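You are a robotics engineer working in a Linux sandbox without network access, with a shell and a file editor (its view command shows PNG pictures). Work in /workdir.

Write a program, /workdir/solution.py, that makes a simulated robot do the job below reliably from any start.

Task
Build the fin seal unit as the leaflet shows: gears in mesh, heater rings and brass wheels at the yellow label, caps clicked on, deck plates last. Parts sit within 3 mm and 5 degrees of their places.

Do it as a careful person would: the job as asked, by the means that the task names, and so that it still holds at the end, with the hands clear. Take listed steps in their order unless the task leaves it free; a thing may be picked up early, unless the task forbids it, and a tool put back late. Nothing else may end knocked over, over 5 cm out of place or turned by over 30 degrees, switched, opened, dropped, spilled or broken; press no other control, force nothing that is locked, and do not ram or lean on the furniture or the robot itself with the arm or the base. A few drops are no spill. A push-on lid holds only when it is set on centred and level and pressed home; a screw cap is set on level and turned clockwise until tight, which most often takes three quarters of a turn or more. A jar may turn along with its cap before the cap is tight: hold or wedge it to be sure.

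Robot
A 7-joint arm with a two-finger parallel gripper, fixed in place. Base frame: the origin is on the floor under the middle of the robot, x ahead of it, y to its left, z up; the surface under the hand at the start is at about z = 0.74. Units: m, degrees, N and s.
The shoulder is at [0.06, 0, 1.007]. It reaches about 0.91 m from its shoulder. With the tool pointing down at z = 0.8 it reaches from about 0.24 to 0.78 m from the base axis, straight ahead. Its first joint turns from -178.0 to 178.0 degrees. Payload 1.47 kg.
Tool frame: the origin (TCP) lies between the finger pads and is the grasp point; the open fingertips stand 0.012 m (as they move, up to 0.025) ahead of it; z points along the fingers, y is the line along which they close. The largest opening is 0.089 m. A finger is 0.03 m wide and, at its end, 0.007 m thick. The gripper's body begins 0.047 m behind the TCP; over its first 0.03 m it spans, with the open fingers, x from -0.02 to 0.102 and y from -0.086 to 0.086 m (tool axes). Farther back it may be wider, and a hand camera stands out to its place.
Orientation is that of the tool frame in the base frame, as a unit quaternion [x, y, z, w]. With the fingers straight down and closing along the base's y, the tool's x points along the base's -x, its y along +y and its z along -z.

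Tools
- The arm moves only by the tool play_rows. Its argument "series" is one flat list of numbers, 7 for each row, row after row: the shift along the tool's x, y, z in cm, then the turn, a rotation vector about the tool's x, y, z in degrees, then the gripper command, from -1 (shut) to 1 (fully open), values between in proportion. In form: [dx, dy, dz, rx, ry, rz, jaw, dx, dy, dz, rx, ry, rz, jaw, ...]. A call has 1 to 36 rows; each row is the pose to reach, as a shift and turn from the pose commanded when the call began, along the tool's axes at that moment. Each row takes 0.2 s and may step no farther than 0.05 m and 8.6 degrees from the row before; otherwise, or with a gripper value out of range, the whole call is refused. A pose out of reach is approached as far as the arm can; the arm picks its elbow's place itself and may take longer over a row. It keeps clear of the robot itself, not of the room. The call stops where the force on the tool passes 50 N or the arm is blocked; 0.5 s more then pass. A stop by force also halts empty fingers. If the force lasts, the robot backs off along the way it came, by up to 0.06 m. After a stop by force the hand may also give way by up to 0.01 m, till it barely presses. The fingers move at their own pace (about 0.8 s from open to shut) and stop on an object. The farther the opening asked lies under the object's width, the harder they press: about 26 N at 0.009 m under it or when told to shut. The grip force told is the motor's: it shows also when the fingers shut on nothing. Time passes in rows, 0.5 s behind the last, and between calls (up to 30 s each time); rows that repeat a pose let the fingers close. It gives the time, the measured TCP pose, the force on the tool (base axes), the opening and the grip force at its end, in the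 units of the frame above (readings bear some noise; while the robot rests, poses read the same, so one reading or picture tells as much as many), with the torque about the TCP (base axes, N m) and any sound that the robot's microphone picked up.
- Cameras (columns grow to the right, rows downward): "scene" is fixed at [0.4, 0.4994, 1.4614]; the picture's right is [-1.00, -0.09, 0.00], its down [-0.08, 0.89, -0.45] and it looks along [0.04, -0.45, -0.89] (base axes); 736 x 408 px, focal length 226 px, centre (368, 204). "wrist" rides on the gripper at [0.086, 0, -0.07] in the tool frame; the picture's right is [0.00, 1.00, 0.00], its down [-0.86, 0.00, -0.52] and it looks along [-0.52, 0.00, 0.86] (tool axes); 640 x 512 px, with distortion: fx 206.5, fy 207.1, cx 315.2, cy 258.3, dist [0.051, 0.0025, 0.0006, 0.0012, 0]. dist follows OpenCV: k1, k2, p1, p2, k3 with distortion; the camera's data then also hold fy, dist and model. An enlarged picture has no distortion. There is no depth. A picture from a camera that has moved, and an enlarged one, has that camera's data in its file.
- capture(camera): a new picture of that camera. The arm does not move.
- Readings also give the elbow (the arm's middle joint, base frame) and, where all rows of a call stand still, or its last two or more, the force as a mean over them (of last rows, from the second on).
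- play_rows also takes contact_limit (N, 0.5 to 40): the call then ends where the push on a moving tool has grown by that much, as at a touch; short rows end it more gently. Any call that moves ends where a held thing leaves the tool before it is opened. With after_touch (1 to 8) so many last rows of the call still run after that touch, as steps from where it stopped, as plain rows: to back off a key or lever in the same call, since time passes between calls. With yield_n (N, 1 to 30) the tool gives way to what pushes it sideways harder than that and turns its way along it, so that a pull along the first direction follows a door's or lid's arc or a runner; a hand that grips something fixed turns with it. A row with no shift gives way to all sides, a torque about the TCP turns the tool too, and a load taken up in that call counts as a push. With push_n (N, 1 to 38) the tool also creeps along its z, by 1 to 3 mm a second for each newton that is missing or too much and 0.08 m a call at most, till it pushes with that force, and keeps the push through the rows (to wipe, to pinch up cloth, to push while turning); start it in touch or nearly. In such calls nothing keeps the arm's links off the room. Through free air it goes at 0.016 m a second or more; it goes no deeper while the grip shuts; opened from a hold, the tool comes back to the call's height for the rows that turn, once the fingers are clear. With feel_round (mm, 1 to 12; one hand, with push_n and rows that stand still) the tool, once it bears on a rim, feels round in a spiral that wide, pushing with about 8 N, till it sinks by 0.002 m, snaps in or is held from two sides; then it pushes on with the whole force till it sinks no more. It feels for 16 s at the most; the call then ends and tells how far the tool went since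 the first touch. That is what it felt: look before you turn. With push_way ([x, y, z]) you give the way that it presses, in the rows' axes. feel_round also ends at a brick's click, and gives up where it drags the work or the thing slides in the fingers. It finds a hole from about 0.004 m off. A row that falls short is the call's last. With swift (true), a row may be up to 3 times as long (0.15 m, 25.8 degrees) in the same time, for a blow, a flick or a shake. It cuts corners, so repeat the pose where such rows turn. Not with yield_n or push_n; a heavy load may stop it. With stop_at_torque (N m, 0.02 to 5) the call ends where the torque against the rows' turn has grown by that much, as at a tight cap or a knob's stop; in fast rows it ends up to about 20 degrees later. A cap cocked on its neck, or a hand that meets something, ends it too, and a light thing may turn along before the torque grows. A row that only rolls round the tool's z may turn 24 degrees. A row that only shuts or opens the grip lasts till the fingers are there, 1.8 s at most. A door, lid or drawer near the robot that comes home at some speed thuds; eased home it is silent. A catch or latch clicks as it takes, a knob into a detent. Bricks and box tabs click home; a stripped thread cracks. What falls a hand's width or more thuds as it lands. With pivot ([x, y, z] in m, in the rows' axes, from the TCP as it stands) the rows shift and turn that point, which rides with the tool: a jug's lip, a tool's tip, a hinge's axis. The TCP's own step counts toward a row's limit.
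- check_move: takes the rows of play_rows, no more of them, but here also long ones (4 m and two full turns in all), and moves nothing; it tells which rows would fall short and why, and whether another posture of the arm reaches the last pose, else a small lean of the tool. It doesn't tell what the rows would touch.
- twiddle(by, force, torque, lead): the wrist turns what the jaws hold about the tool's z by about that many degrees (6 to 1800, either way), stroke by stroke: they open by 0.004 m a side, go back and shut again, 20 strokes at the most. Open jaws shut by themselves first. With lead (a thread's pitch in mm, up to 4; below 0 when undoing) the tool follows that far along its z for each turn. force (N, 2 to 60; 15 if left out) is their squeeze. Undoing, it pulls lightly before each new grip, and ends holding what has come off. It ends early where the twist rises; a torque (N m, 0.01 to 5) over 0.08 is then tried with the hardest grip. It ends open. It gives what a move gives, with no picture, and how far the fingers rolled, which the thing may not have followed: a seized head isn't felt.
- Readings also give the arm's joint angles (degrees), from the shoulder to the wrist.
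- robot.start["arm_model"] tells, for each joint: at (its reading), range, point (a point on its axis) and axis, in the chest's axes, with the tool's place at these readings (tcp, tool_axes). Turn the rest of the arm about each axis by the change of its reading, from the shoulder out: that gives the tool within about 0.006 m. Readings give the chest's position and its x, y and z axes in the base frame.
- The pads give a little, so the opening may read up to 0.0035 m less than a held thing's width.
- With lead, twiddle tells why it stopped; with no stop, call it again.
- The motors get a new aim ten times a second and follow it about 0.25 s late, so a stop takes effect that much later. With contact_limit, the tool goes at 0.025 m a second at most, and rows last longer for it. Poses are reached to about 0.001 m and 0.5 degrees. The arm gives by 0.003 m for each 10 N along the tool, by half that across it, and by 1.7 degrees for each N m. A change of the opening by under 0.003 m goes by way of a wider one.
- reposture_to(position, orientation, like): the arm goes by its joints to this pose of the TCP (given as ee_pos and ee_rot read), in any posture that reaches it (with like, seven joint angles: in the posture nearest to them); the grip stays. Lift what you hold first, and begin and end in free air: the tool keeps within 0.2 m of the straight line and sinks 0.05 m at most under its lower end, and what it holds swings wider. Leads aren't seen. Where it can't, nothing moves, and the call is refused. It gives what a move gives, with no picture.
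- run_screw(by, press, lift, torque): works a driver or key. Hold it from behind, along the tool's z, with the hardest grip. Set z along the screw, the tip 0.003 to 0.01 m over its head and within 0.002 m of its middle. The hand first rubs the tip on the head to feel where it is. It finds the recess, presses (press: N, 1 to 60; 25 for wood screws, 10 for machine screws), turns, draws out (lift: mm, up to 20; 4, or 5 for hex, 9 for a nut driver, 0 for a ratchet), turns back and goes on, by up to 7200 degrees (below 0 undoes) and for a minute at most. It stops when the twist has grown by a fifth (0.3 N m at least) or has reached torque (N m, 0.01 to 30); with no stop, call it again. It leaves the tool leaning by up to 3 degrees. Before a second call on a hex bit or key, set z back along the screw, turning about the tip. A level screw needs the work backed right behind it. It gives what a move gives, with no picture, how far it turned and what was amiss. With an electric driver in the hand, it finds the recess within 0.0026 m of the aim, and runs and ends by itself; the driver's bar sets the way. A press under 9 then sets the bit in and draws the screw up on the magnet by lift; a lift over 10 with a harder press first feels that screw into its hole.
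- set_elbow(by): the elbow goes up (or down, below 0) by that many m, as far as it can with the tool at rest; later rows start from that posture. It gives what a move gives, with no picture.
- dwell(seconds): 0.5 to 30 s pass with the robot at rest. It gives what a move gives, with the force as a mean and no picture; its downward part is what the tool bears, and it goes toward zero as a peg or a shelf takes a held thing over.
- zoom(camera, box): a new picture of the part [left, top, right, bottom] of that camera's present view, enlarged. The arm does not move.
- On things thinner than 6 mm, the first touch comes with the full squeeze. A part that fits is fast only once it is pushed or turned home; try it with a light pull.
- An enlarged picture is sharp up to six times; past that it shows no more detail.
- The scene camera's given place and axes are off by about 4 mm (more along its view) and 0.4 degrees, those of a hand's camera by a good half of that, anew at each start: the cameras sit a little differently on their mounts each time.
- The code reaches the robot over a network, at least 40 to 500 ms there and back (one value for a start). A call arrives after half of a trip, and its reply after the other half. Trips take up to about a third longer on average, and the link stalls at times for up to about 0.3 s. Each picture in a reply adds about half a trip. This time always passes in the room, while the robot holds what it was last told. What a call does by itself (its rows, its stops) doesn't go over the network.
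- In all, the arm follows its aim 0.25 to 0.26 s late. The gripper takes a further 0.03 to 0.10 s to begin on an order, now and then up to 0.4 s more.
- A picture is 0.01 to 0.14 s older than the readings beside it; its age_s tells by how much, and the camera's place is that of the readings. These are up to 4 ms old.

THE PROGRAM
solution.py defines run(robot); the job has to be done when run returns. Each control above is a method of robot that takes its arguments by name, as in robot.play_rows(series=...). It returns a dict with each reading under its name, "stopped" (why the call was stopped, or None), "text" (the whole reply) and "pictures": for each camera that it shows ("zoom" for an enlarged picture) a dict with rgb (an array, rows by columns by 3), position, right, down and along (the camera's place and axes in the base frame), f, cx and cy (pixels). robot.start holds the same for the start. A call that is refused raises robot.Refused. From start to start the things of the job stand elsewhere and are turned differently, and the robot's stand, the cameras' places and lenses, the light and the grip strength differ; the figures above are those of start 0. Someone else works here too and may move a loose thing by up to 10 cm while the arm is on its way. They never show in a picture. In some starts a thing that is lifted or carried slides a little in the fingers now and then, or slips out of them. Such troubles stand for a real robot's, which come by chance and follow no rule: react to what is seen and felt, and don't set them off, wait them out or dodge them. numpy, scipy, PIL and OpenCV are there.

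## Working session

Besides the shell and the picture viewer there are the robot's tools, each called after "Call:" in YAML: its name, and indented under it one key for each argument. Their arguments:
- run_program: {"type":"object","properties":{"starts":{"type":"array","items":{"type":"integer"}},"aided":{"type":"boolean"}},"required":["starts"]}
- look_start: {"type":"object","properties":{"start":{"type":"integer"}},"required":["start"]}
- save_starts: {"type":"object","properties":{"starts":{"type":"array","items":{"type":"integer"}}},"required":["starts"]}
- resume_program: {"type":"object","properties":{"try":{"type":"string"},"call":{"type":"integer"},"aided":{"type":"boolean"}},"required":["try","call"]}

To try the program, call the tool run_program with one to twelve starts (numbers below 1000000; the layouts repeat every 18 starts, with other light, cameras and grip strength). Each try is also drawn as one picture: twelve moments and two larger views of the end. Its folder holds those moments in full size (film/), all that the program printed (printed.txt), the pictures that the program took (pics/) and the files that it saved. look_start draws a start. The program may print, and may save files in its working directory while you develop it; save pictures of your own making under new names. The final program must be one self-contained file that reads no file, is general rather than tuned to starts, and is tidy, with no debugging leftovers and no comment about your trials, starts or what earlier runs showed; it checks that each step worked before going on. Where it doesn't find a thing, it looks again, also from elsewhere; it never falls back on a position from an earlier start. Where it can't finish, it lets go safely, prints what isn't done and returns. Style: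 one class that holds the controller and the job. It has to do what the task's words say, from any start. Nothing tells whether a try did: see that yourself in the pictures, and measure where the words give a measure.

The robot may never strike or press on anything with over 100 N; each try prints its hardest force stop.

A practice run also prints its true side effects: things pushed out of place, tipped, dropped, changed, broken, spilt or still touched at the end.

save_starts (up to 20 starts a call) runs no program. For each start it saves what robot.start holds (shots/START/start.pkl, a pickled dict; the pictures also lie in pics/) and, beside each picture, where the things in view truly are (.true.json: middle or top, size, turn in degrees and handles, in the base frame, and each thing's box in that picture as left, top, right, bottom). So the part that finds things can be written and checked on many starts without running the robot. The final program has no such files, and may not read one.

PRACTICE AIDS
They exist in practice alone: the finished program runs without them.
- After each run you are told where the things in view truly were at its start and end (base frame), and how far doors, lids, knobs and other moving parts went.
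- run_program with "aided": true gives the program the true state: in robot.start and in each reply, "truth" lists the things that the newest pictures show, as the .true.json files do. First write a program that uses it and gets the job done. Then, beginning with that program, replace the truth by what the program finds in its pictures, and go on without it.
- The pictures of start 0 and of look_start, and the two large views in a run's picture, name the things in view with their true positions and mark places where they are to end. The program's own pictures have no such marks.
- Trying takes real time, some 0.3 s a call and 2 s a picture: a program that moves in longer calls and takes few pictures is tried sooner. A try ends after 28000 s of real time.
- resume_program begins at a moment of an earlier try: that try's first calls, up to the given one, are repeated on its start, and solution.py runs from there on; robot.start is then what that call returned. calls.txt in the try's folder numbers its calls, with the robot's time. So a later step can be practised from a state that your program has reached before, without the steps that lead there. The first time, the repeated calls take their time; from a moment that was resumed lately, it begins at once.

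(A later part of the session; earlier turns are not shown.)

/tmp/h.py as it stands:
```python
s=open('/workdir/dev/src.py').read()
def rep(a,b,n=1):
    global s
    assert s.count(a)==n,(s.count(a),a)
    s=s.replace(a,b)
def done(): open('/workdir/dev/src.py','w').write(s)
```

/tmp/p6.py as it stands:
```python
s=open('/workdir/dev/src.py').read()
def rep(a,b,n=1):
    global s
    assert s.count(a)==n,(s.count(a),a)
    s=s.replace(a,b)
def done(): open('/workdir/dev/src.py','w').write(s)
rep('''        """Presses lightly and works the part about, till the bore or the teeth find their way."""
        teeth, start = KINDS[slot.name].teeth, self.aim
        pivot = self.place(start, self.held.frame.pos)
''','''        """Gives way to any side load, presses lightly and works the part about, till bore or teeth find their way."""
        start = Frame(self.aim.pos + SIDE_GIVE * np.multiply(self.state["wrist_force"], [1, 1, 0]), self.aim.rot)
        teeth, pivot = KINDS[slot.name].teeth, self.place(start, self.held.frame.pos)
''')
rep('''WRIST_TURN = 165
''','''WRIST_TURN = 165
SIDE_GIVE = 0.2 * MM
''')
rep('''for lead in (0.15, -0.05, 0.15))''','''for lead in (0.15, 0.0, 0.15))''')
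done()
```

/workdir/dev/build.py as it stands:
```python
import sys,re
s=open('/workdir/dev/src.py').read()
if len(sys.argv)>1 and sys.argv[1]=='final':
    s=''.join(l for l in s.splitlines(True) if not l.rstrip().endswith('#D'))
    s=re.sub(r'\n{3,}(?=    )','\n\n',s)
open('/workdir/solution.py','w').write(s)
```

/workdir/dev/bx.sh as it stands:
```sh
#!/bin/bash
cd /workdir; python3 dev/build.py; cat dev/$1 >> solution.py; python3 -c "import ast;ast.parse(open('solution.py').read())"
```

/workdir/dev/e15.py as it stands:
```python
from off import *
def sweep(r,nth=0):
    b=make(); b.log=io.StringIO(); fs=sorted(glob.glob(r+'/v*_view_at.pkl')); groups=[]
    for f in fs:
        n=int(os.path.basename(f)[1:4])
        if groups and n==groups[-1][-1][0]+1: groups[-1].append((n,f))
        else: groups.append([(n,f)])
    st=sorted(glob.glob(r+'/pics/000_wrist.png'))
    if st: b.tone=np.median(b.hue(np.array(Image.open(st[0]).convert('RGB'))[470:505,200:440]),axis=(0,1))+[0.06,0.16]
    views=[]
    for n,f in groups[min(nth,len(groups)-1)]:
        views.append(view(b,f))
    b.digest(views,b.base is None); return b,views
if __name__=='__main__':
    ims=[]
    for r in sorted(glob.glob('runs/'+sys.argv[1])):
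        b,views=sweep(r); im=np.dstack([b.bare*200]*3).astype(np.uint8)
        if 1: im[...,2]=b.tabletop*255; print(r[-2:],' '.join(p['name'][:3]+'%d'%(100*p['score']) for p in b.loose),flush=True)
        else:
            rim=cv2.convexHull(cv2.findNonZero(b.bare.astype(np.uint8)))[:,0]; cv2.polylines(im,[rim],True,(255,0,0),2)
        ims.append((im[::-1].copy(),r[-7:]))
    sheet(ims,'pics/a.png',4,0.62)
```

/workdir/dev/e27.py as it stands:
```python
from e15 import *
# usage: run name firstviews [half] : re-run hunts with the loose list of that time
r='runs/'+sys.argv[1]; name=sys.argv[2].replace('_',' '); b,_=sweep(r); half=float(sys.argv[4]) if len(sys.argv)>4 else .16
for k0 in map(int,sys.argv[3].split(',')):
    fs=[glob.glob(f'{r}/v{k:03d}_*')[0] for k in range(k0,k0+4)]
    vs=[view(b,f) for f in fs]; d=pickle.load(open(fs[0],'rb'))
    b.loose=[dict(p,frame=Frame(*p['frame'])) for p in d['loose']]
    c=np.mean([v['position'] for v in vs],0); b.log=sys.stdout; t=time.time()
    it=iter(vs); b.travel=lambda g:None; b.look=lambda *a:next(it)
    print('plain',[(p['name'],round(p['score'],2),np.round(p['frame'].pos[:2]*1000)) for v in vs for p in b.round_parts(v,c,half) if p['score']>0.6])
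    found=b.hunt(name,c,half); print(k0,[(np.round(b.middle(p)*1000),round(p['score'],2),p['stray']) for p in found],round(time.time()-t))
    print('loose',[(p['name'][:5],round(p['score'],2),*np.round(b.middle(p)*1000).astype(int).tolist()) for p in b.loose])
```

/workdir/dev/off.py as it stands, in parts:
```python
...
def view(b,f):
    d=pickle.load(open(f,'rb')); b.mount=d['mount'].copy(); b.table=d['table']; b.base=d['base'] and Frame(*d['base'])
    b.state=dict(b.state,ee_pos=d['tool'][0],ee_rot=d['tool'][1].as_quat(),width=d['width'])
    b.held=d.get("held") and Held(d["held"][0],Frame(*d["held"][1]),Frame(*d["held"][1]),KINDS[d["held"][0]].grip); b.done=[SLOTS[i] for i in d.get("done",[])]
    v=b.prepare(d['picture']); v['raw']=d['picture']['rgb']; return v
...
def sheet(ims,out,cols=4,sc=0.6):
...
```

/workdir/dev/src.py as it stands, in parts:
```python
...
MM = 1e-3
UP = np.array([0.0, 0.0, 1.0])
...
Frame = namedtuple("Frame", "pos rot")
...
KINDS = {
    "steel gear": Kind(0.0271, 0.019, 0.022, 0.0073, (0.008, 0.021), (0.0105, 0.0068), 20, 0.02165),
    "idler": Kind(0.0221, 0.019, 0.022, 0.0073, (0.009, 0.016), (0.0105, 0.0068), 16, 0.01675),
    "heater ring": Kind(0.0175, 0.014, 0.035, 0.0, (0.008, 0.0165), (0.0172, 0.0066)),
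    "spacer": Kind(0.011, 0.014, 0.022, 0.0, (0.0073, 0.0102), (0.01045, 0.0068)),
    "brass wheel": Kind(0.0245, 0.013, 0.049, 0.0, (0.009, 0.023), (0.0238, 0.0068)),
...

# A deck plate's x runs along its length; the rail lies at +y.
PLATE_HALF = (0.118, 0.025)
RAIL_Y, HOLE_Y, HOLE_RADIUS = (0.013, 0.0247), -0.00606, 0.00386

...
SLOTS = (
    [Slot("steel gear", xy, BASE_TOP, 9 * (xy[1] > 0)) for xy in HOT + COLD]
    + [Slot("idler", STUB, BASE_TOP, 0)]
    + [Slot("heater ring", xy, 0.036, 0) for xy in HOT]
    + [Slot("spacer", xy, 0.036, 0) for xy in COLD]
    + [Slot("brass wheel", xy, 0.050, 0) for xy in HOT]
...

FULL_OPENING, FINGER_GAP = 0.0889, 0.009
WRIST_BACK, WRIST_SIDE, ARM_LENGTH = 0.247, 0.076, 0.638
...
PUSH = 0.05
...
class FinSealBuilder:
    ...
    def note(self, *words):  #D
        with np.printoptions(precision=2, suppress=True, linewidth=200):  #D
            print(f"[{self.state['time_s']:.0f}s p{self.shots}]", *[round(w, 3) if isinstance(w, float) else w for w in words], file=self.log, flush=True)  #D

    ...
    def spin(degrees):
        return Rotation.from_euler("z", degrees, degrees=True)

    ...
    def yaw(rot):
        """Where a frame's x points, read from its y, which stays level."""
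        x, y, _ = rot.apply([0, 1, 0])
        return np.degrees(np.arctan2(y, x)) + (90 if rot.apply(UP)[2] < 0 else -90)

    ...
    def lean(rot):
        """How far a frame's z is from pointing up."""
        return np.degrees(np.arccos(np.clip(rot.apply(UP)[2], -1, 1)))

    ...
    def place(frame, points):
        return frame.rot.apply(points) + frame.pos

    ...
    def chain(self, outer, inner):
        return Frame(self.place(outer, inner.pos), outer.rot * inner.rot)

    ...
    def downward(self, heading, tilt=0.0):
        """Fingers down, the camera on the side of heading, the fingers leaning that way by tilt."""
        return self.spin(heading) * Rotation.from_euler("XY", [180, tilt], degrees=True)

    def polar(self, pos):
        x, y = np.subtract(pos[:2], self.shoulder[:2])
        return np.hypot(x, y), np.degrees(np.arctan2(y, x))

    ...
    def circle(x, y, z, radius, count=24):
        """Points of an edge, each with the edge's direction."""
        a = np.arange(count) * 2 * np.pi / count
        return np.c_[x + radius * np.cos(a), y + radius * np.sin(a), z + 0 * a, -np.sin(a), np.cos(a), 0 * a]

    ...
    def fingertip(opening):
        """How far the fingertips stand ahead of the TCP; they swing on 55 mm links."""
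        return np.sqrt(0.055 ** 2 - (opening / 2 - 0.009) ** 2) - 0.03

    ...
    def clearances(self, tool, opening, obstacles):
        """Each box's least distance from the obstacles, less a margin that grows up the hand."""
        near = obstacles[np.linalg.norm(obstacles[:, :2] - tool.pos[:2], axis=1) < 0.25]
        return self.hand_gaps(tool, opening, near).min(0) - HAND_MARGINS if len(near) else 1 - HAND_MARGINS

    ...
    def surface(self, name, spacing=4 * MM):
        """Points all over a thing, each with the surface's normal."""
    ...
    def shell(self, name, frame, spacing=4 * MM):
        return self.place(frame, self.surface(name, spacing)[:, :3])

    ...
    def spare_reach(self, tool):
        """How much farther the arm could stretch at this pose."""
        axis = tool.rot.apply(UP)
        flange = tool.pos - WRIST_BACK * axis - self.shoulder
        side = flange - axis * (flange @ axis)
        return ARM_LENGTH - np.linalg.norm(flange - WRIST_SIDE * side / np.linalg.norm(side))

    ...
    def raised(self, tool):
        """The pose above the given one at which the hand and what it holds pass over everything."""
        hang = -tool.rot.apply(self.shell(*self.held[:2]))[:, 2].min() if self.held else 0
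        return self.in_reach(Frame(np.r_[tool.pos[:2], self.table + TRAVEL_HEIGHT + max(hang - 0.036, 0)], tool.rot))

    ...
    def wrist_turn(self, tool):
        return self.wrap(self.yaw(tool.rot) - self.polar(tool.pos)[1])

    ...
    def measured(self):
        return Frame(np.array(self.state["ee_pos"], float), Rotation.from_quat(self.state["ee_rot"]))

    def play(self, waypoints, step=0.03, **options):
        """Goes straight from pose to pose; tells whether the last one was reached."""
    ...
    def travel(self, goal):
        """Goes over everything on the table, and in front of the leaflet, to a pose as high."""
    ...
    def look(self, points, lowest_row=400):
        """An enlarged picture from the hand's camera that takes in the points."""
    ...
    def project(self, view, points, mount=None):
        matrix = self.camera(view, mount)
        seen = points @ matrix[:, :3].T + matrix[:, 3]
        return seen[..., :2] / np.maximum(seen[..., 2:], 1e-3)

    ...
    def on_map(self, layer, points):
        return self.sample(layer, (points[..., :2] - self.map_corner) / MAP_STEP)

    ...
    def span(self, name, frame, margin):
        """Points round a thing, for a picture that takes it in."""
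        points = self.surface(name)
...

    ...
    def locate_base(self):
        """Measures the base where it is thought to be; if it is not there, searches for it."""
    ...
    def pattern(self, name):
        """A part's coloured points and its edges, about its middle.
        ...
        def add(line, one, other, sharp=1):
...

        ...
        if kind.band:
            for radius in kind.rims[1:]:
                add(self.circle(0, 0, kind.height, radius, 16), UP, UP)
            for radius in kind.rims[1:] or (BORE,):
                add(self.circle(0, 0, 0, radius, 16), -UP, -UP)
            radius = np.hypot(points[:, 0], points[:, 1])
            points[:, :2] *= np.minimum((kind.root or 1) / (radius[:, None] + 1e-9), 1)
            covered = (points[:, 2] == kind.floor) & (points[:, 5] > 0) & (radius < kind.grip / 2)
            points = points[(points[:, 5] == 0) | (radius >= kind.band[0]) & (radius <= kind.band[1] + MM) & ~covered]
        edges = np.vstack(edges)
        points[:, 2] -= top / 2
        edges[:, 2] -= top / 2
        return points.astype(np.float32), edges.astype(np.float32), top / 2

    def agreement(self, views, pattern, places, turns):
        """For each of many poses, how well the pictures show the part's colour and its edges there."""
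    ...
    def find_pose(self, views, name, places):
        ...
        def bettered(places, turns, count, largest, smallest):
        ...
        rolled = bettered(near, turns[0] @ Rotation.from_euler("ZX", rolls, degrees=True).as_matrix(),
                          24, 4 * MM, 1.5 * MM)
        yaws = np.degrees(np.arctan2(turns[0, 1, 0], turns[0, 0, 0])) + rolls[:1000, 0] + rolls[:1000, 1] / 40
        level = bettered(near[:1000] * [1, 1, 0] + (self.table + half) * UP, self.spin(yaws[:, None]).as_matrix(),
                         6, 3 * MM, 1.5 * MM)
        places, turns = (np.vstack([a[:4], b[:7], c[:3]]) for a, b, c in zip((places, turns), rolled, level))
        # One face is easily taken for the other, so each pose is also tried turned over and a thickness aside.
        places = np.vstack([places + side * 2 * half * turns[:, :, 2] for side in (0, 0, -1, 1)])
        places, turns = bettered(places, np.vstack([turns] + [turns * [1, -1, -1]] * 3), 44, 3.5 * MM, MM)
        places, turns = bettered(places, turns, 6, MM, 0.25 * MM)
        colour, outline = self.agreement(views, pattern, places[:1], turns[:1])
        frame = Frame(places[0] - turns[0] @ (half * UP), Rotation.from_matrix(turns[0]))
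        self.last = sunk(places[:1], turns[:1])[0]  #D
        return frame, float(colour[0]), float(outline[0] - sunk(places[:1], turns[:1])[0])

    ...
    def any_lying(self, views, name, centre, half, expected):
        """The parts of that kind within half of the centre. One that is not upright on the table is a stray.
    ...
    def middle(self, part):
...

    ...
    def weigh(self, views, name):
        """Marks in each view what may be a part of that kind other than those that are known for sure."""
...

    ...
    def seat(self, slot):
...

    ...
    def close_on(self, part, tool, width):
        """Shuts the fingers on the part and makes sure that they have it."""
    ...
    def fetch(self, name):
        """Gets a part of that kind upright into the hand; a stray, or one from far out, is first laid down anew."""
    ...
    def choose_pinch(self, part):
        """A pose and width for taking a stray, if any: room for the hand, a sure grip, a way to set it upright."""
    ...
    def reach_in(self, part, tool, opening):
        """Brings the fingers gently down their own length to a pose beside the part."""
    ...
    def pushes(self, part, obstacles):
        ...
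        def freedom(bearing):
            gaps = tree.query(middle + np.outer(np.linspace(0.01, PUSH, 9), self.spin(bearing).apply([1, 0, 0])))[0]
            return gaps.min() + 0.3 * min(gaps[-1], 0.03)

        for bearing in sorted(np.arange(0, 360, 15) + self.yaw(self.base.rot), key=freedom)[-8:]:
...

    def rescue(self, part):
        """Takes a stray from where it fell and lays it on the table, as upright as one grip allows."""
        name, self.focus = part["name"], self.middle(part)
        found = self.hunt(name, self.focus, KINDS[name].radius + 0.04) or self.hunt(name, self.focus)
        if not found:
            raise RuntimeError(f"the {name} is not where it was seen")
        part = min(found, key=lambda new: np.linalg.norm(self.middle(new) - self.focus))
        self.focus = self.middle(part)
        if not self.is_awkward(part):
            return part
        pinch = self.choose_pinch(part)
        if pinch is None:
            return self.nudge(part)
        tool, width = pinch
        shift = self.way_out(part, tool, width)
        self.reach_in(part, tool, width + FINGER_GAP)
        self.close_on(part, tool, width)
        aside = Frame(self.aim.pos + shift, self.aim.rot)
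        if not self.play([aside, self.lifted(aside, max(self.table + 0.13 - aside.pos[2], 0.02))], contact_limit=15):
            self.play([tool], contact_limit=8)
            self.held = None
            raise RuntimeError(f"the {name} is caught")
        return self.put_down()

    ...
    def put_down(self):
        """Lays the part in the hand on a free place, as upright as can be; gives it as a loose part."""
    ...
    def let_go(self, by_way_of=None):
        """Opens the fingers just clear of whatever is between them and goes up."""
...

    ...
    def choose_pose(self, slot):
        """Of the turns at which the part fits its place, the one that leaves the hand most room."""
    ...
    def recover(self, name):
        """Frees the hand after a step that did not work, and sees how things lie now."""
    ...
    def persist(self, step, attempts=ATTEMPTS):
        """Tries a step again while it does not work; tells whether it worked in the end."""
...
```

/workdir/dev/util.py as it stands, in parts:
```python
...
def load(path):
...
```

View /workdir/pics/a.png

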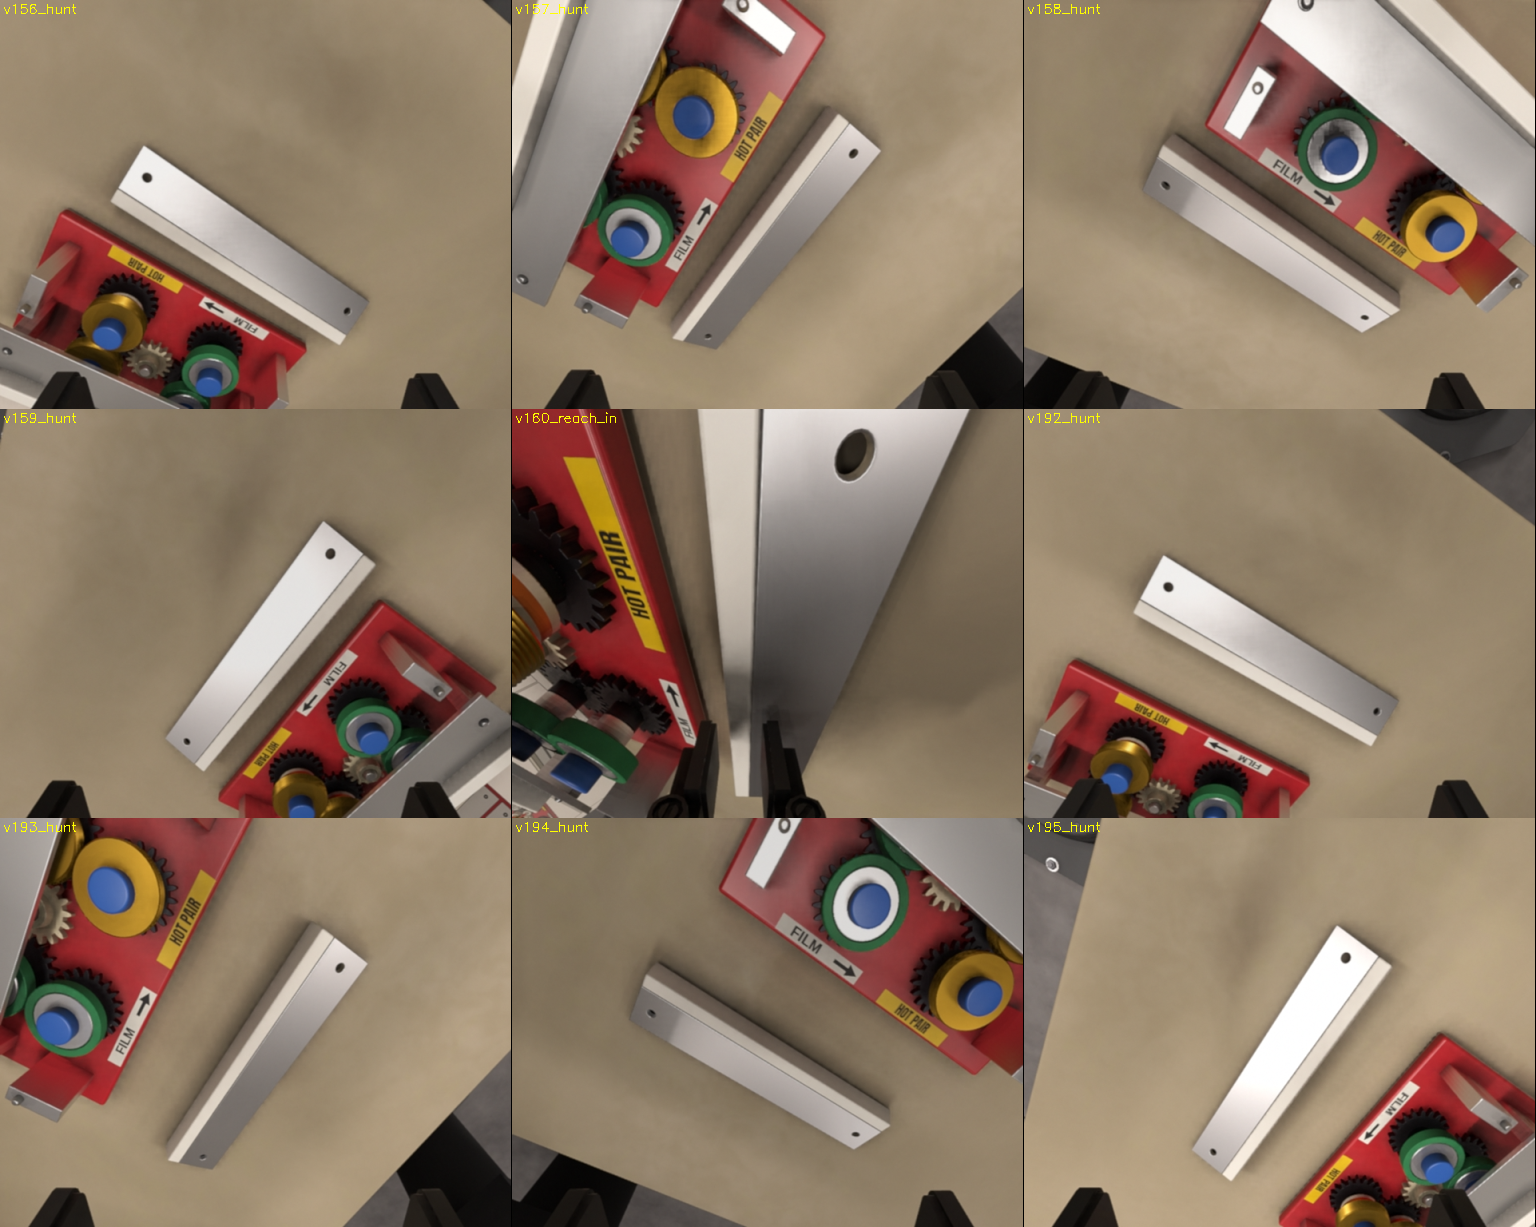

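```bash
cd /workdir; cp dev/src.py dev/src_v12.py; cat /tmp/h.py - > /tmp/p6.py <<'E'
rep('[turns * [1, -1, -1]] * 3','[turns * [-1, 1, -1]] * 3')
rep('''            points = points[(points[:, 5] == 0) | (radius >= kind.band[0]) & (radius <= kind.band[1] + MM) & ~covered]
''','''            points = points[(points[:, 5] == 0) | (radius >= kind.band[0]) & (radius <= kind.band[1] + MM) & ~covered]
        else:
            add(np.array([[x, RAIL_Y[0], 0, 1, 0, 0] for x in np.arange(-0.11, 0.11, spacing)]), -UP, -UP)
''')
rep('''# A deck plate's x runs along its length; the rail lies at +y.
PLATE_HALF = (0.118, 0.025)
''','''# A deck plate's x runs along its length; the rail lies at +y. On its back, it slopes by BACK_SLOPE degrees.
PLATE_HALF, BACK_SLOPE = (0.118, 0.025), 21.4
''')
rep('''            return gaps.min() + 0.3 * min(gaps[-1], 0.03)
''','''            beyond = middle + self.spin(bearing).apply([[PUSH + 0.03, 0, 0]])
            return gaps.min() + 0.3 * min(gaps[-1], 0.03) + self.on_map(self.tabletop, beyond)[0]
''')
rep('''    def rescue(self, part):
''','''    def tipping(self, part, opening):
        """For a deck plate on its back with room beside it: the poses that tip it onto the rail's side, and its frame.

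        One fingertip bears on the ridge over the rail and follows it round one of the rail's edges, then the other.
        """
        name, frame = part["name"], part["frame"]
        height, rail, inset = KINDS[name].height, PLATE_HALF[1] - RAIL_Y[0], 4.5 * MM
        foot, way = self.place(frame, [0, RAIL_Y[0], height]), frame.rot.apply([0, 1, 0]) * [1, 1, 0]
        if name != "deck plate" or abs(180 - self.lean(frame.rot) - BACK_SLOPE) > 6 or foot[2] > self.table + 4 * MM:
            return None
        foot[2], way = self.table, way / np.linalg.norm(way)
        standing = Frame(foot + (rail + height) * way + PLATE_HALF[1] * UP,
                         Rotation.from_matrix(np.c_[np.cross(UP, way), -UP, -way]))
        # The fingertip's places in the plate's cross-section: the real part runs along way, the imaginary one up.
        tips = np.r_[(rail + 1j * height) * np.exp(1j * np.radians(np.linspace(BACK_SLOPE, 0, 4))) - inset,
                     rail + (1j * height - inset) * np.exp(-1j * np.radians(np.arange(7, 71, 7)))]
        tips = np.r_[tips[0] + 1j * MM, tips - 3j * MM, rail + height + MM + 0.012j]
        rot = min((self.downward(self.yaw(frame.rot) + turn) for turn in (0, 180)),
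                  key=lambda rot: abs(self.wrist_turn(Frame(foot, rot))))
        poses = [Frame(foot + (tip.real - opening / 2) * way + (tip.imag + self.fingertip(opening)) * UP, rot)
                 for tip in tips]
        poses.append(Frame(self.place(standing, [0, -0.012, KINDS[name].floor / 2]) + self.fingertip(0.0) * UP, rot))
        obstacles = self.obstacles(part)
        room = min(cKDTree(obstacles).query(self.shell(name, standing))[0].min() - 3 * MM,
                   *(min(self.spare_reach(pose), *self.clearances(pose, opening, obstacles)) for pose in poses))
        self.note("tipping room", room * 1000)  #D
        return (poses, standing) if room > 2 * MM else None

    def turn_over(self, part, opening, poses, standing):
        """Tips a deck plate up from its back, takes it by the sheet and lays it down the right way up."""
        self.reach_in(part, poses[0], opening)
        slack = self.aim.pos - self.measured().pos
        for pose in poses[1:-1]:  #X
            self.play([Frame(pose.pos + slack, self.aim.rot)])  #X
            self.note("tip", (self.measured().pos - pose.pos) * 1000, self.state["wrist_force"])  #X
        self.look(self.span(part["name"], standing, 0.03))  #X
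        poses = poses[-2:]  #X
        if not self.play([Frame(pose.pos + slack, self.aim.rot) for pose in poses[1:]], 0.01):
            raise RuntimeError("the deck plate does not tip")
        part["frame"] = standing
        self.close_on(part, poses[-1], KINDS["deck plate"].floor)
        return self.put_down()

    def rescue(self, part):
''')
rep('''        pinch = self.choose_pinch(part)
''','''        tipping = self.tipping(part, TIPPING_OPENING)
        if tipping:
            return self.turn_over(part, TIPPING_OPENING, *tipping)
        pinch = self.choose_pinch(part)
''')
rep('FULL_OPENING, FINGER_GAP = 0.0889, 0.009','FULL_OPENING, TIPPING_OPENING, FINGER_GAP = 0.0889, 0.056, 0.009')
done()
E
python3 /tmp/p6.py; for r in 1058 1059 1060 1063 1065; do grep -B4 "gripped 0.0 " runs/037_start$r/log.txt | grep lying | head -1 | cut -c1-120; done; (python3 dev/e27.py 037_start1061 deck_plate 151,156,192 | grep lying > /tmp/o1.txt &  python3 dev/e27.py 037_start1058 deck_plate 173 | grep lying > /tmp/o2.txt; python3 dev/e27.py 037_start1063 deck_plate 139 | grep lying >> /tmp/o2.txt; python3 dev/e27.py 037_start1065 deck_plate 104 | grep lying >> /tmp/o2.txt; wait); cat /tmp/o[12].txt
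cat > dev/exp_flip.py <<'E'


class Exp(FinSealBuilder):
    def plates_true(self):
        t = self.truth if isinstance(self.truth, list) else sum((self.truth or {}).values(), [])
        return [(p["centre"], p["tilt"]) for p in t if p["name"] == "deck plate"]

    def searches(self, name):
        yield

    def build(self):
        rng = np.random.default_rng(int(abs(self.lens["f"] * 1000 + self.aim.pos[0] * 1e5)) % 100000)
        self.persist(lambda _: self.locate_base(), 4)
        near = min((p for p in self.loose if p["name"] == "deck plate"), key=lambda p: np.linalg.norm(p["frame"].pos - self.base.pos))
        near["score"] = 1.05
        slot = min(SLOTS[-2:], key=lambda s: self.polar(self.seat(s).pos)[0])
        def get(attempt):
            if attempt or self.failures:
                self.recover("deck plate")
                print(self.plates_true())
            self.fetch("deck plate")
        for k in range(3):
            if not self.persist(get, 2):
                return
            if k == 2:
                break
            try:
                goal = self.raised(self.choose_pose(slot))
                out = self.seat(slot).rot.apply([0, rng.uniform(0.012, 0.02), 0])
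                self.travel(Frame(goal.pos + out, goal.rot))
                self.let_go()
            except RuntimeError as t:
                print(t)
            self.focus = self.aim.pos
            self.failures.append((self.base.pos, self.aim))
            self.note("DROP")
        self.put_down()
        print("ok")


def run(robot):
    Exp(robot).build()
E
dev/bx.sh exp_flip.py && echo built
```

```text
[1108s p181] lying deck plate 0.9640207 1.083 0.569 [ 446.32 -142.46  757.22] lean 18.985 True sunk 0.0
[1233s p164] lying deck plate 0.96293724 1.079 0.61 [472.27  20.89 757.91] lean 21.528 True sunk 0.0
[1222s p184] lying deck plate 0.96135646 1.088 0.588 [ 477.42 -294.62  757.95] lean 19.929 True sunk 0.0
[964s p147] lying deck plate 0.965699 1.063 0.615 [459.61 -24.29 757.77] lean 21.715 True sunk 0.0
[681s p112] lying deck plate 0.96277714 1.073 0.635 [480.59 237.11 757.59] lean 21.329 True sunk 0.0
[0s p0] lying deck plate 0.9540535 1.098 0.543 [ 550.66 -131.33  757.7 ] lean 16.985 True sunk 0.0
[0s p0] lying deck plate 0.9623519 1.076 0.637 [ 549.55 -131.24  757.87] lean 22.719 True sunk 0.0
[0s p0] lying deck plate 0.9613811 1.076 0.614 [ 505.85 -129.58  758.28] lean 22.215 True sunk 0.0
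[0s p0] lying deck plate 0.95251137 0.843 0.657 [ 450.95 -142.71  743.29] lean 158.827 True sunk 0.0
[0s p0] lying deck plate 0.9550692 1.083 0.458 [461.   -24.14 757.25] lean 12.976 True sunk 0.0
[0s p0] lying deck plate 0.95686734 1.115 0.509 [481.34 237.63 757.95] lean 16.285 True sunk 0.0
built
```

```bash
cd /workdir; cat /tmp/h.py - > /tmp/p7.py <<'E'
rep('''for x in np.arange(-0.11, 0.11, spacing)]), -UP, -UP)
''','''for x in np.arange(-0.11, 0.11, spacing)]), -UP, -UP)
            points = points[(points[:, 2] != kind.floor) | (points[:, 1] < RAIL_Y[0])]
''')
done()
E
python3 /tmp/p7.py; cat > dev/e33.py <<'E'
from e15 import *
ims=[]
for spec in sys.argv[1:]:
    r,k0=spec.split(':'); r='runs/'+r; name='deck plate'; k0=int(k0); b,_=sweep(r)
    fs=[glob.glob(f'{r}/v{k:03d}_*')[0] for k in range(k0,k0+4)]
    vs=[view(b,f) for f in fs]; d=pickle.load(open(fs[0],'rb'))
    b.loose=[]; b.weigh(vs,name); ev=[v['evidence'].copy() for v in vs]; c=np.mean([v['position'] for v in vs],0)
    p=b.any_lying(vs,name,c,.16,[])[0]; f=p['frame']
    for v,e in zip(vs,ev): v['evidence']=e
    pat=b.pattern(name); print(len(pat[0]),len(pat[1]))
    g=b.chain(f,Frame(0.0054*UP,Rotation.from_euler('y',180,degrees=True)))
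    for fr in (f,g):
        rng=np.random.default_rng(0); P=b.place(fr,pat[2]*UP)[None]; T=fr.rot.as_matrix()[None]
        for size in np.geomspace(1.5e-3,2e-4,12):
            n=rng.normal(0,size,(300,6))*rng.random((300,1)); n[0]=0
            PP=P+n[:,:3]; TT=T@Rotation.from_rotvec(n[:,3:]/[.03,.12,.12]).as_matrix(); cc,oo=b.agreement(vs,pat,PP,TT); i=(0.6*cc+oo).argmax(); P,T=PP[i:i+1],TT[i:i+1]
        print(spec,round(b.lean(Rotation.from_matrix(T[0]))),cc[i],oo[i],P*1000)
        for v in vs[:2]:
            im=v['raw'].copy()
            for u in b.project(v,P+pat[1][:,:3]@T[0].T): cv2.circle(im,(int(round(u[0])),int(round(u[1]))),1,(0,160,0),-1)
            ims.append(im)
sheet(ims[:4],'pics/a.png',2,1)
E
python3 dev/e33.py 037_start1061:156 037_start1063:139 037_start1065:104 037_start1061:102
```

```text
472 287
037_start1061:156 22 1.023839 0.6380263922692893 [[ 552.43080403 -131.57570863  750.95750102]]
037_start1061:156 157 0.9123788 0.7031804821114762 [[ 552.24650783 -131.59132666  751.11302434]]
472 287
037_start1063:139 6 1.0373001 0.49781686473006603 [[462.07085471 -24.17399197 741.24012713]]
037_start1063:139 179 0.90157264 0.49911572661265025 [[462.06852945 -23.68990078 739.77406507]]
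472 287
037_start1065:104 160 0.8670294 0.6483691493126118 [[482.79471963 238.33504972 750.45388952]]
037_start1065:104 14 1.0491426 0.509289926256639 [[483.03129819 238.47130789 750.08073584]]
472 287
037_start1061:102 1 1.0435815 0.6698498251515415 [[507.02741008 -93.79260195 742.01535819]]
037_start1061:102 174 0.9147145 0.6252602927252877 [[506.77476239 -93.90175659 741.5587536 ]]
```

View /workdir/pics/a.png

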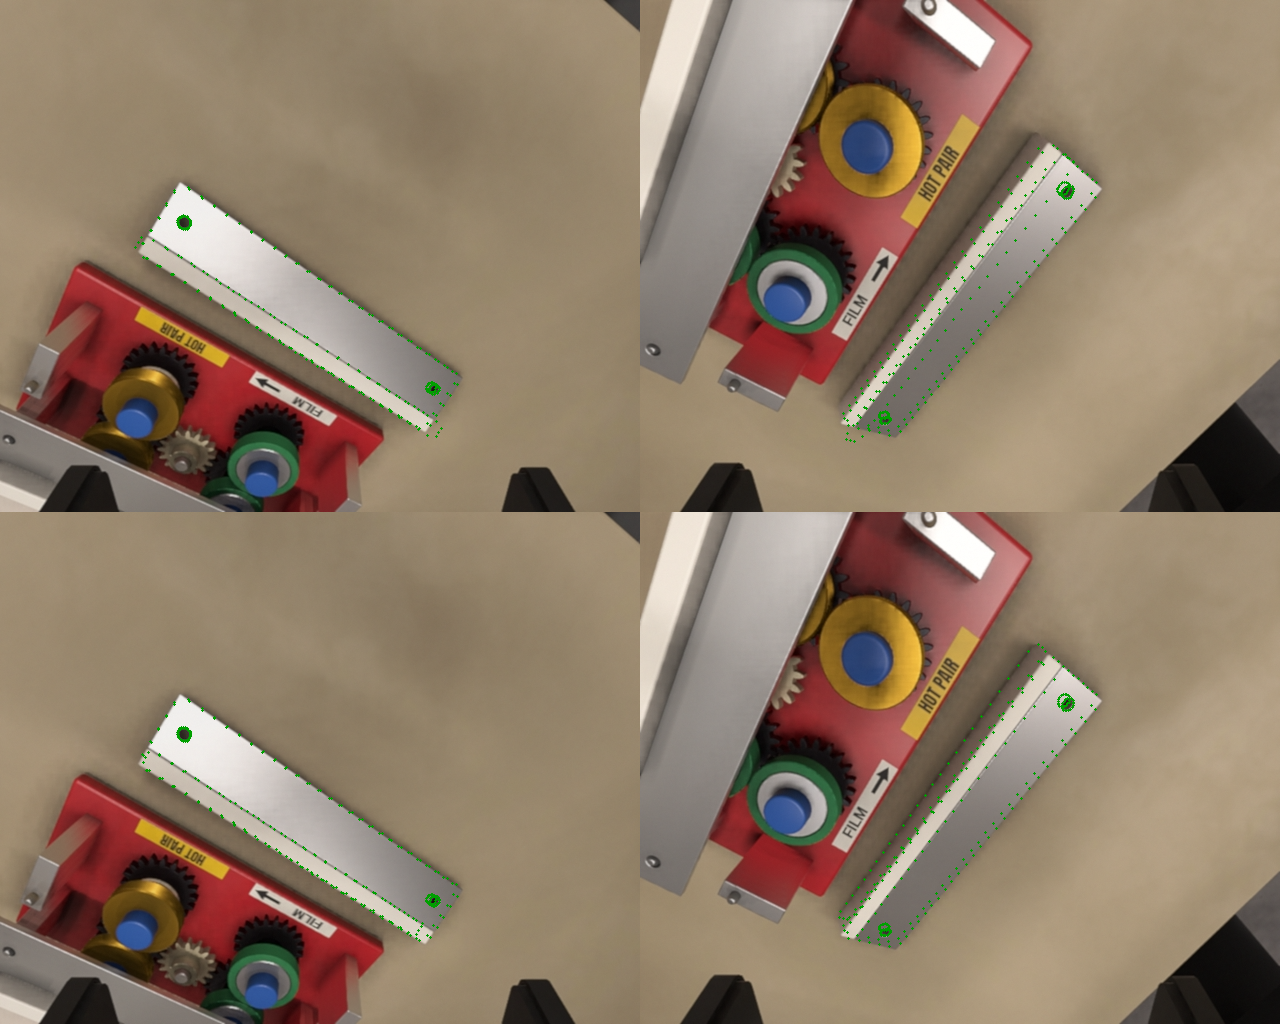

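```bash
cd /workdir; cat /tmp/h.py - > /tmp/p8.py <<'E'
rep('''            points = points[(points[:, 2] != kind.floor) | (points[:, 1] < RAIL_Y[0])]
''','''            # Only the sheet's colour counts, so that the rail's does not favour one face over the other.
            points[:, 3:] *= 1.5 * (points[:, 1:2] < RAIL_Y[0])
''')
a=s.index('        level = bettered(near[:1000]'); b=s.index('        # One face is easily')
s=s[:a]+'''        best = [(places[:4], turns[:4]), (rolled[0][:7], rolled[1][:7])]
        for rest in (0,) if KINDS[name].band else (0, -90, 180 - BACK_SLOPE):
            resting = Rotation.from_euler("ZX", np.c_[yaws, 0 * yaws + rest], degrees=True).as_matrix()
            level = self.table - ((self.surface(name)[:, :3] - half * UP) @ resting[0, 2]).min()
            places, turns = bettered(near[:1000] * [1, 1, 0] + level * UP, resting, 6, 3 * MM, 1.5 * MM)
            best.append((places[:3], turns[:3]))
        places, turns = map(np.vstack, zip(*best))
'''+s[b:]
done()
E
python3 /tmp/p8.py; cat > dev/e34.py <<'E'
from e15 import *
# all plate hunts of a run against truth (skips repeats of the same true pose beyond two)
for r in sys.argv[1:]:
    r='runs/'+r; b,_=sweep(r); fs=sorted(glob.glob(r+'/v*_hunt.pkl')); seen={}
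    for i in range(0,len(fs)-3,4):
        d=pickle.load(open(fs[i],'rb'))
        if len(d['done'])<17: continue
        T=[(tuple(t['centre']),t['tilt']) for f in fs[i:i+4] for t in pickle.load(open(f,'rb'))['truth'] if t['name']=='deck plate']; T=sorted(set(T))
        key=tuple(round(t[1]/3) for t in T); seen[key]=seen.get(key,0)+1
        if seen[key]>2: continue
        vs=[view(b,f) for f in fs[i:i+4]]; c=np.mean([v['position'] for v in vs],0)
        b.loose=[p for p in (dict(p,frame=Frame(*p['frame'])) for p in d['loose']) if np.linalg.norm(p['frame'].pos[:2]-c[:2])>.14]
        b.log=io.StringIO(); b.weigh(vs,'deck plate'); found=b.any_lying(vs,'deck plate',c,.16,[]); out=[]
        for p in found:
            t=min(T,key=lambda t:np.linalg.norm(b.middle(p)-t[0])); out.append(f"lean {b.lean(p['frame'].rot):.0f}/{t[1]} off {1000*np.linalg.norm(b.middle(p)-t[0]):.1f} c {p['c']:.2f} o {p['o']:.2f}")
        print(r[-4:],os.path.basename(fs[i])[:4],[t[1] for t in T],' | '.join(out),flush=True)
E
(timeout 280 python3 dev/e34.py 037_start106{1,3,5,4} > /tmp/o1.txt 2>&1 & timeout 280 python3 dev/e34.py 037_start10{58,59,60,62} > /tmp/o2.txt 2>&1; wait); cat /tmp/o[12].txt
```

```text
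1061 v102 [0, 0] lean 0/0 off 1.3 c 0.93 o 0.67 | lean 0/0 off 0.9 c 0.92 o 0.67
1061 v109 [0, 25] lean 21/25 off 1.6 c 0.91 o 0.67 | lean 0/0 off 1.0 c 0.89 o 0.62
1061 v114 [0, 25] lean 20/25 off 1.7 c 0.90 o 0.64 | lean 0/0 off 1.1 c 0.90 o 0.63
1061 v138 [0, 0] lean 0/0 off 0.9 c 0.94 o 0.63 | lean 0/0 off 1.1 c 0.92 o 0.67
1061 v151 [158, 0] lean 160/158 off 1.6 c 0.75 o 0.66
1061 v156 [158, 0] lean 157/158 off 1.3 c 0.82 o 0.70
1063 v100 [0, 0] lean 0/0 off 0.7 c 0.89 o 0.70
1063 v105 [0, 0] lean 0/0 off 0.7 c 0.94 o 0.63 | lean 0/0 off 0.8 c 0.87 o 0.70
1063 v113 [0, 84] lean 113/84 off 6.2 c 0.33 o 0.40
1058 v148 [0, 0] lean 0/0 off 0.8 c 0.90 o 0.67 | lean 0/0 off 0.7 c 0.88 o 0.63
1058 v155 [0, 0] lean 0/0 off 1.1 c 0.90 o 0.67 | lean 112/0 off 18.4 c 0.45 o 0.37
1058 v173 [158, 0] lean 159/158 off 1.9 c 0.72 o 0.66
1058 v178 [158, 0] lean 159/158 off 1.4 c 0.83 o 0.71
1059 v120 [2, 0] lean 0/0 off 0.9 c 0.94 o 0.60 | lean 0/2 off 4.0 c 0.91 o 0.66
1059 v127 [0, 0] lean 0/0 off 1.1 c 0.91 o 0.68 | lean 0/0 off 1.1 c 0.25 o 0.44
1059 v137 [0, 0] lean 0/0 off 1.0 c 0.94 o 0.63
1059 v143 [26, 0] lean 23/26 off 0.3 c 0.62 o 0.62
```

```bash
cd /workdir && ls dev | head -100 && wc -l dev/src.py && grep -n '#X' dev/src.py && cat dev/bx.sh && cat dev/exp_flip.py
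```

```text
build.py
bx.sh
det.py
e1.py
e10.py
e11.py
e12.py
e13.py
e14.py
e15.py
e16.py
e17.py
e18.py
e19.py
e2.py
e20.py
e21.py
e27.py
e28.py
e29.py
e3.py
e30.py
e31.py
e32.py
e33.py
e34.py
e4.py
e5.py
e6.py
e7.py
e8.py
e9.py
exp_deck.py
exp_drop.py
exp_flip.py
exp_hand.py
exp_plate.py
exp_pull.py
exp_reach.py
exp_rec.py
exp_stack.py
exp_stack2.py
fit.py
head.py
lg.sh
mock.py
mosaic.py
off.py
sh.py
sh2.py
sh3.py
sheet.py
slips.py
src.py
src_v1.py
src_v10.py
src_v11.py
src_v12.py
src_v2.py
src_v3.py
src_v4.py
src_v8.py
src_v9.py
t1.py
t2.py
t3.py
t4.py
tr.sh
util.py
vis.py
2032 dev/src.py
1698:        for pose in poses[1:-1]:  #X
1699:            self.play([Frame(pose.pos + slack, self.aim.rot)])  #X
1700:            self.note("tip", (self.measured().pos - pose.pos) * 1000, self.state["wrist_force"])  #X
1701:        self.look(self.span(part["name"], standing, 0.03))  #X
1702:        poses = poses[-2:]  #X
#!/bin/bash
cd /workdir; python3 dev/build.py; cat dev/$1 >> solution.py; python3 -c "import ast;ast.parse(open('solution.py').read())"


class Exp(FinSealBuilder):
    def plates_true(self):
        t = self.truth if isinstance(self.truth, list) else sum((self.truth or {}).values(), [])
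        return [(p["centre"], p["tilt"]) for p in t if p["name"] == "deck plate"]

    def searches(self, name):
        yield

    def build(self):
        rng = np.random.default_rng(int(abs(self.lens["f"] * 1000 + self.aim.pos[0] * 1e5)) % 100000)
        self.persist(lambda _: self.locate_base(), 4)
        near = min((p for p in self.loose if p["name"] == "deck plate"), key=lambda p: np.linalg.norm(p["frame"].pos - self.base.pos))
        near["score"] = 1.05
        slot = min(SLOTS[-2:], key=lambda s: self.polar(self.seat(s).pos)[0])
        def get(attempt):
            if attempt or self.failures:
                self.recover("deck plate")
                print(self.plates_true())
            self.fetch("deck plate")
        for k in range(3):
            if not self.persist(get, 2):
                return
            if k == 2:
                break
            try:
                goal = self.raised(self.choose_pose(slot))
                out = self.seat(slot).rot.apply([0, rng.uniform(0.012, 0.02), 0])
                self.travel(Frame(goal.pos + out, goal.rot))
                self.let_go()
            except RuntimeError as t:
                print(t)
            self.focus = self.aim.pos
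            self.failures.append((self.base.pos, self.aim))
            self.note("DROP")
        self.put_down()
        print("ok")


def run(robot):
    Exp(robot).build()
```

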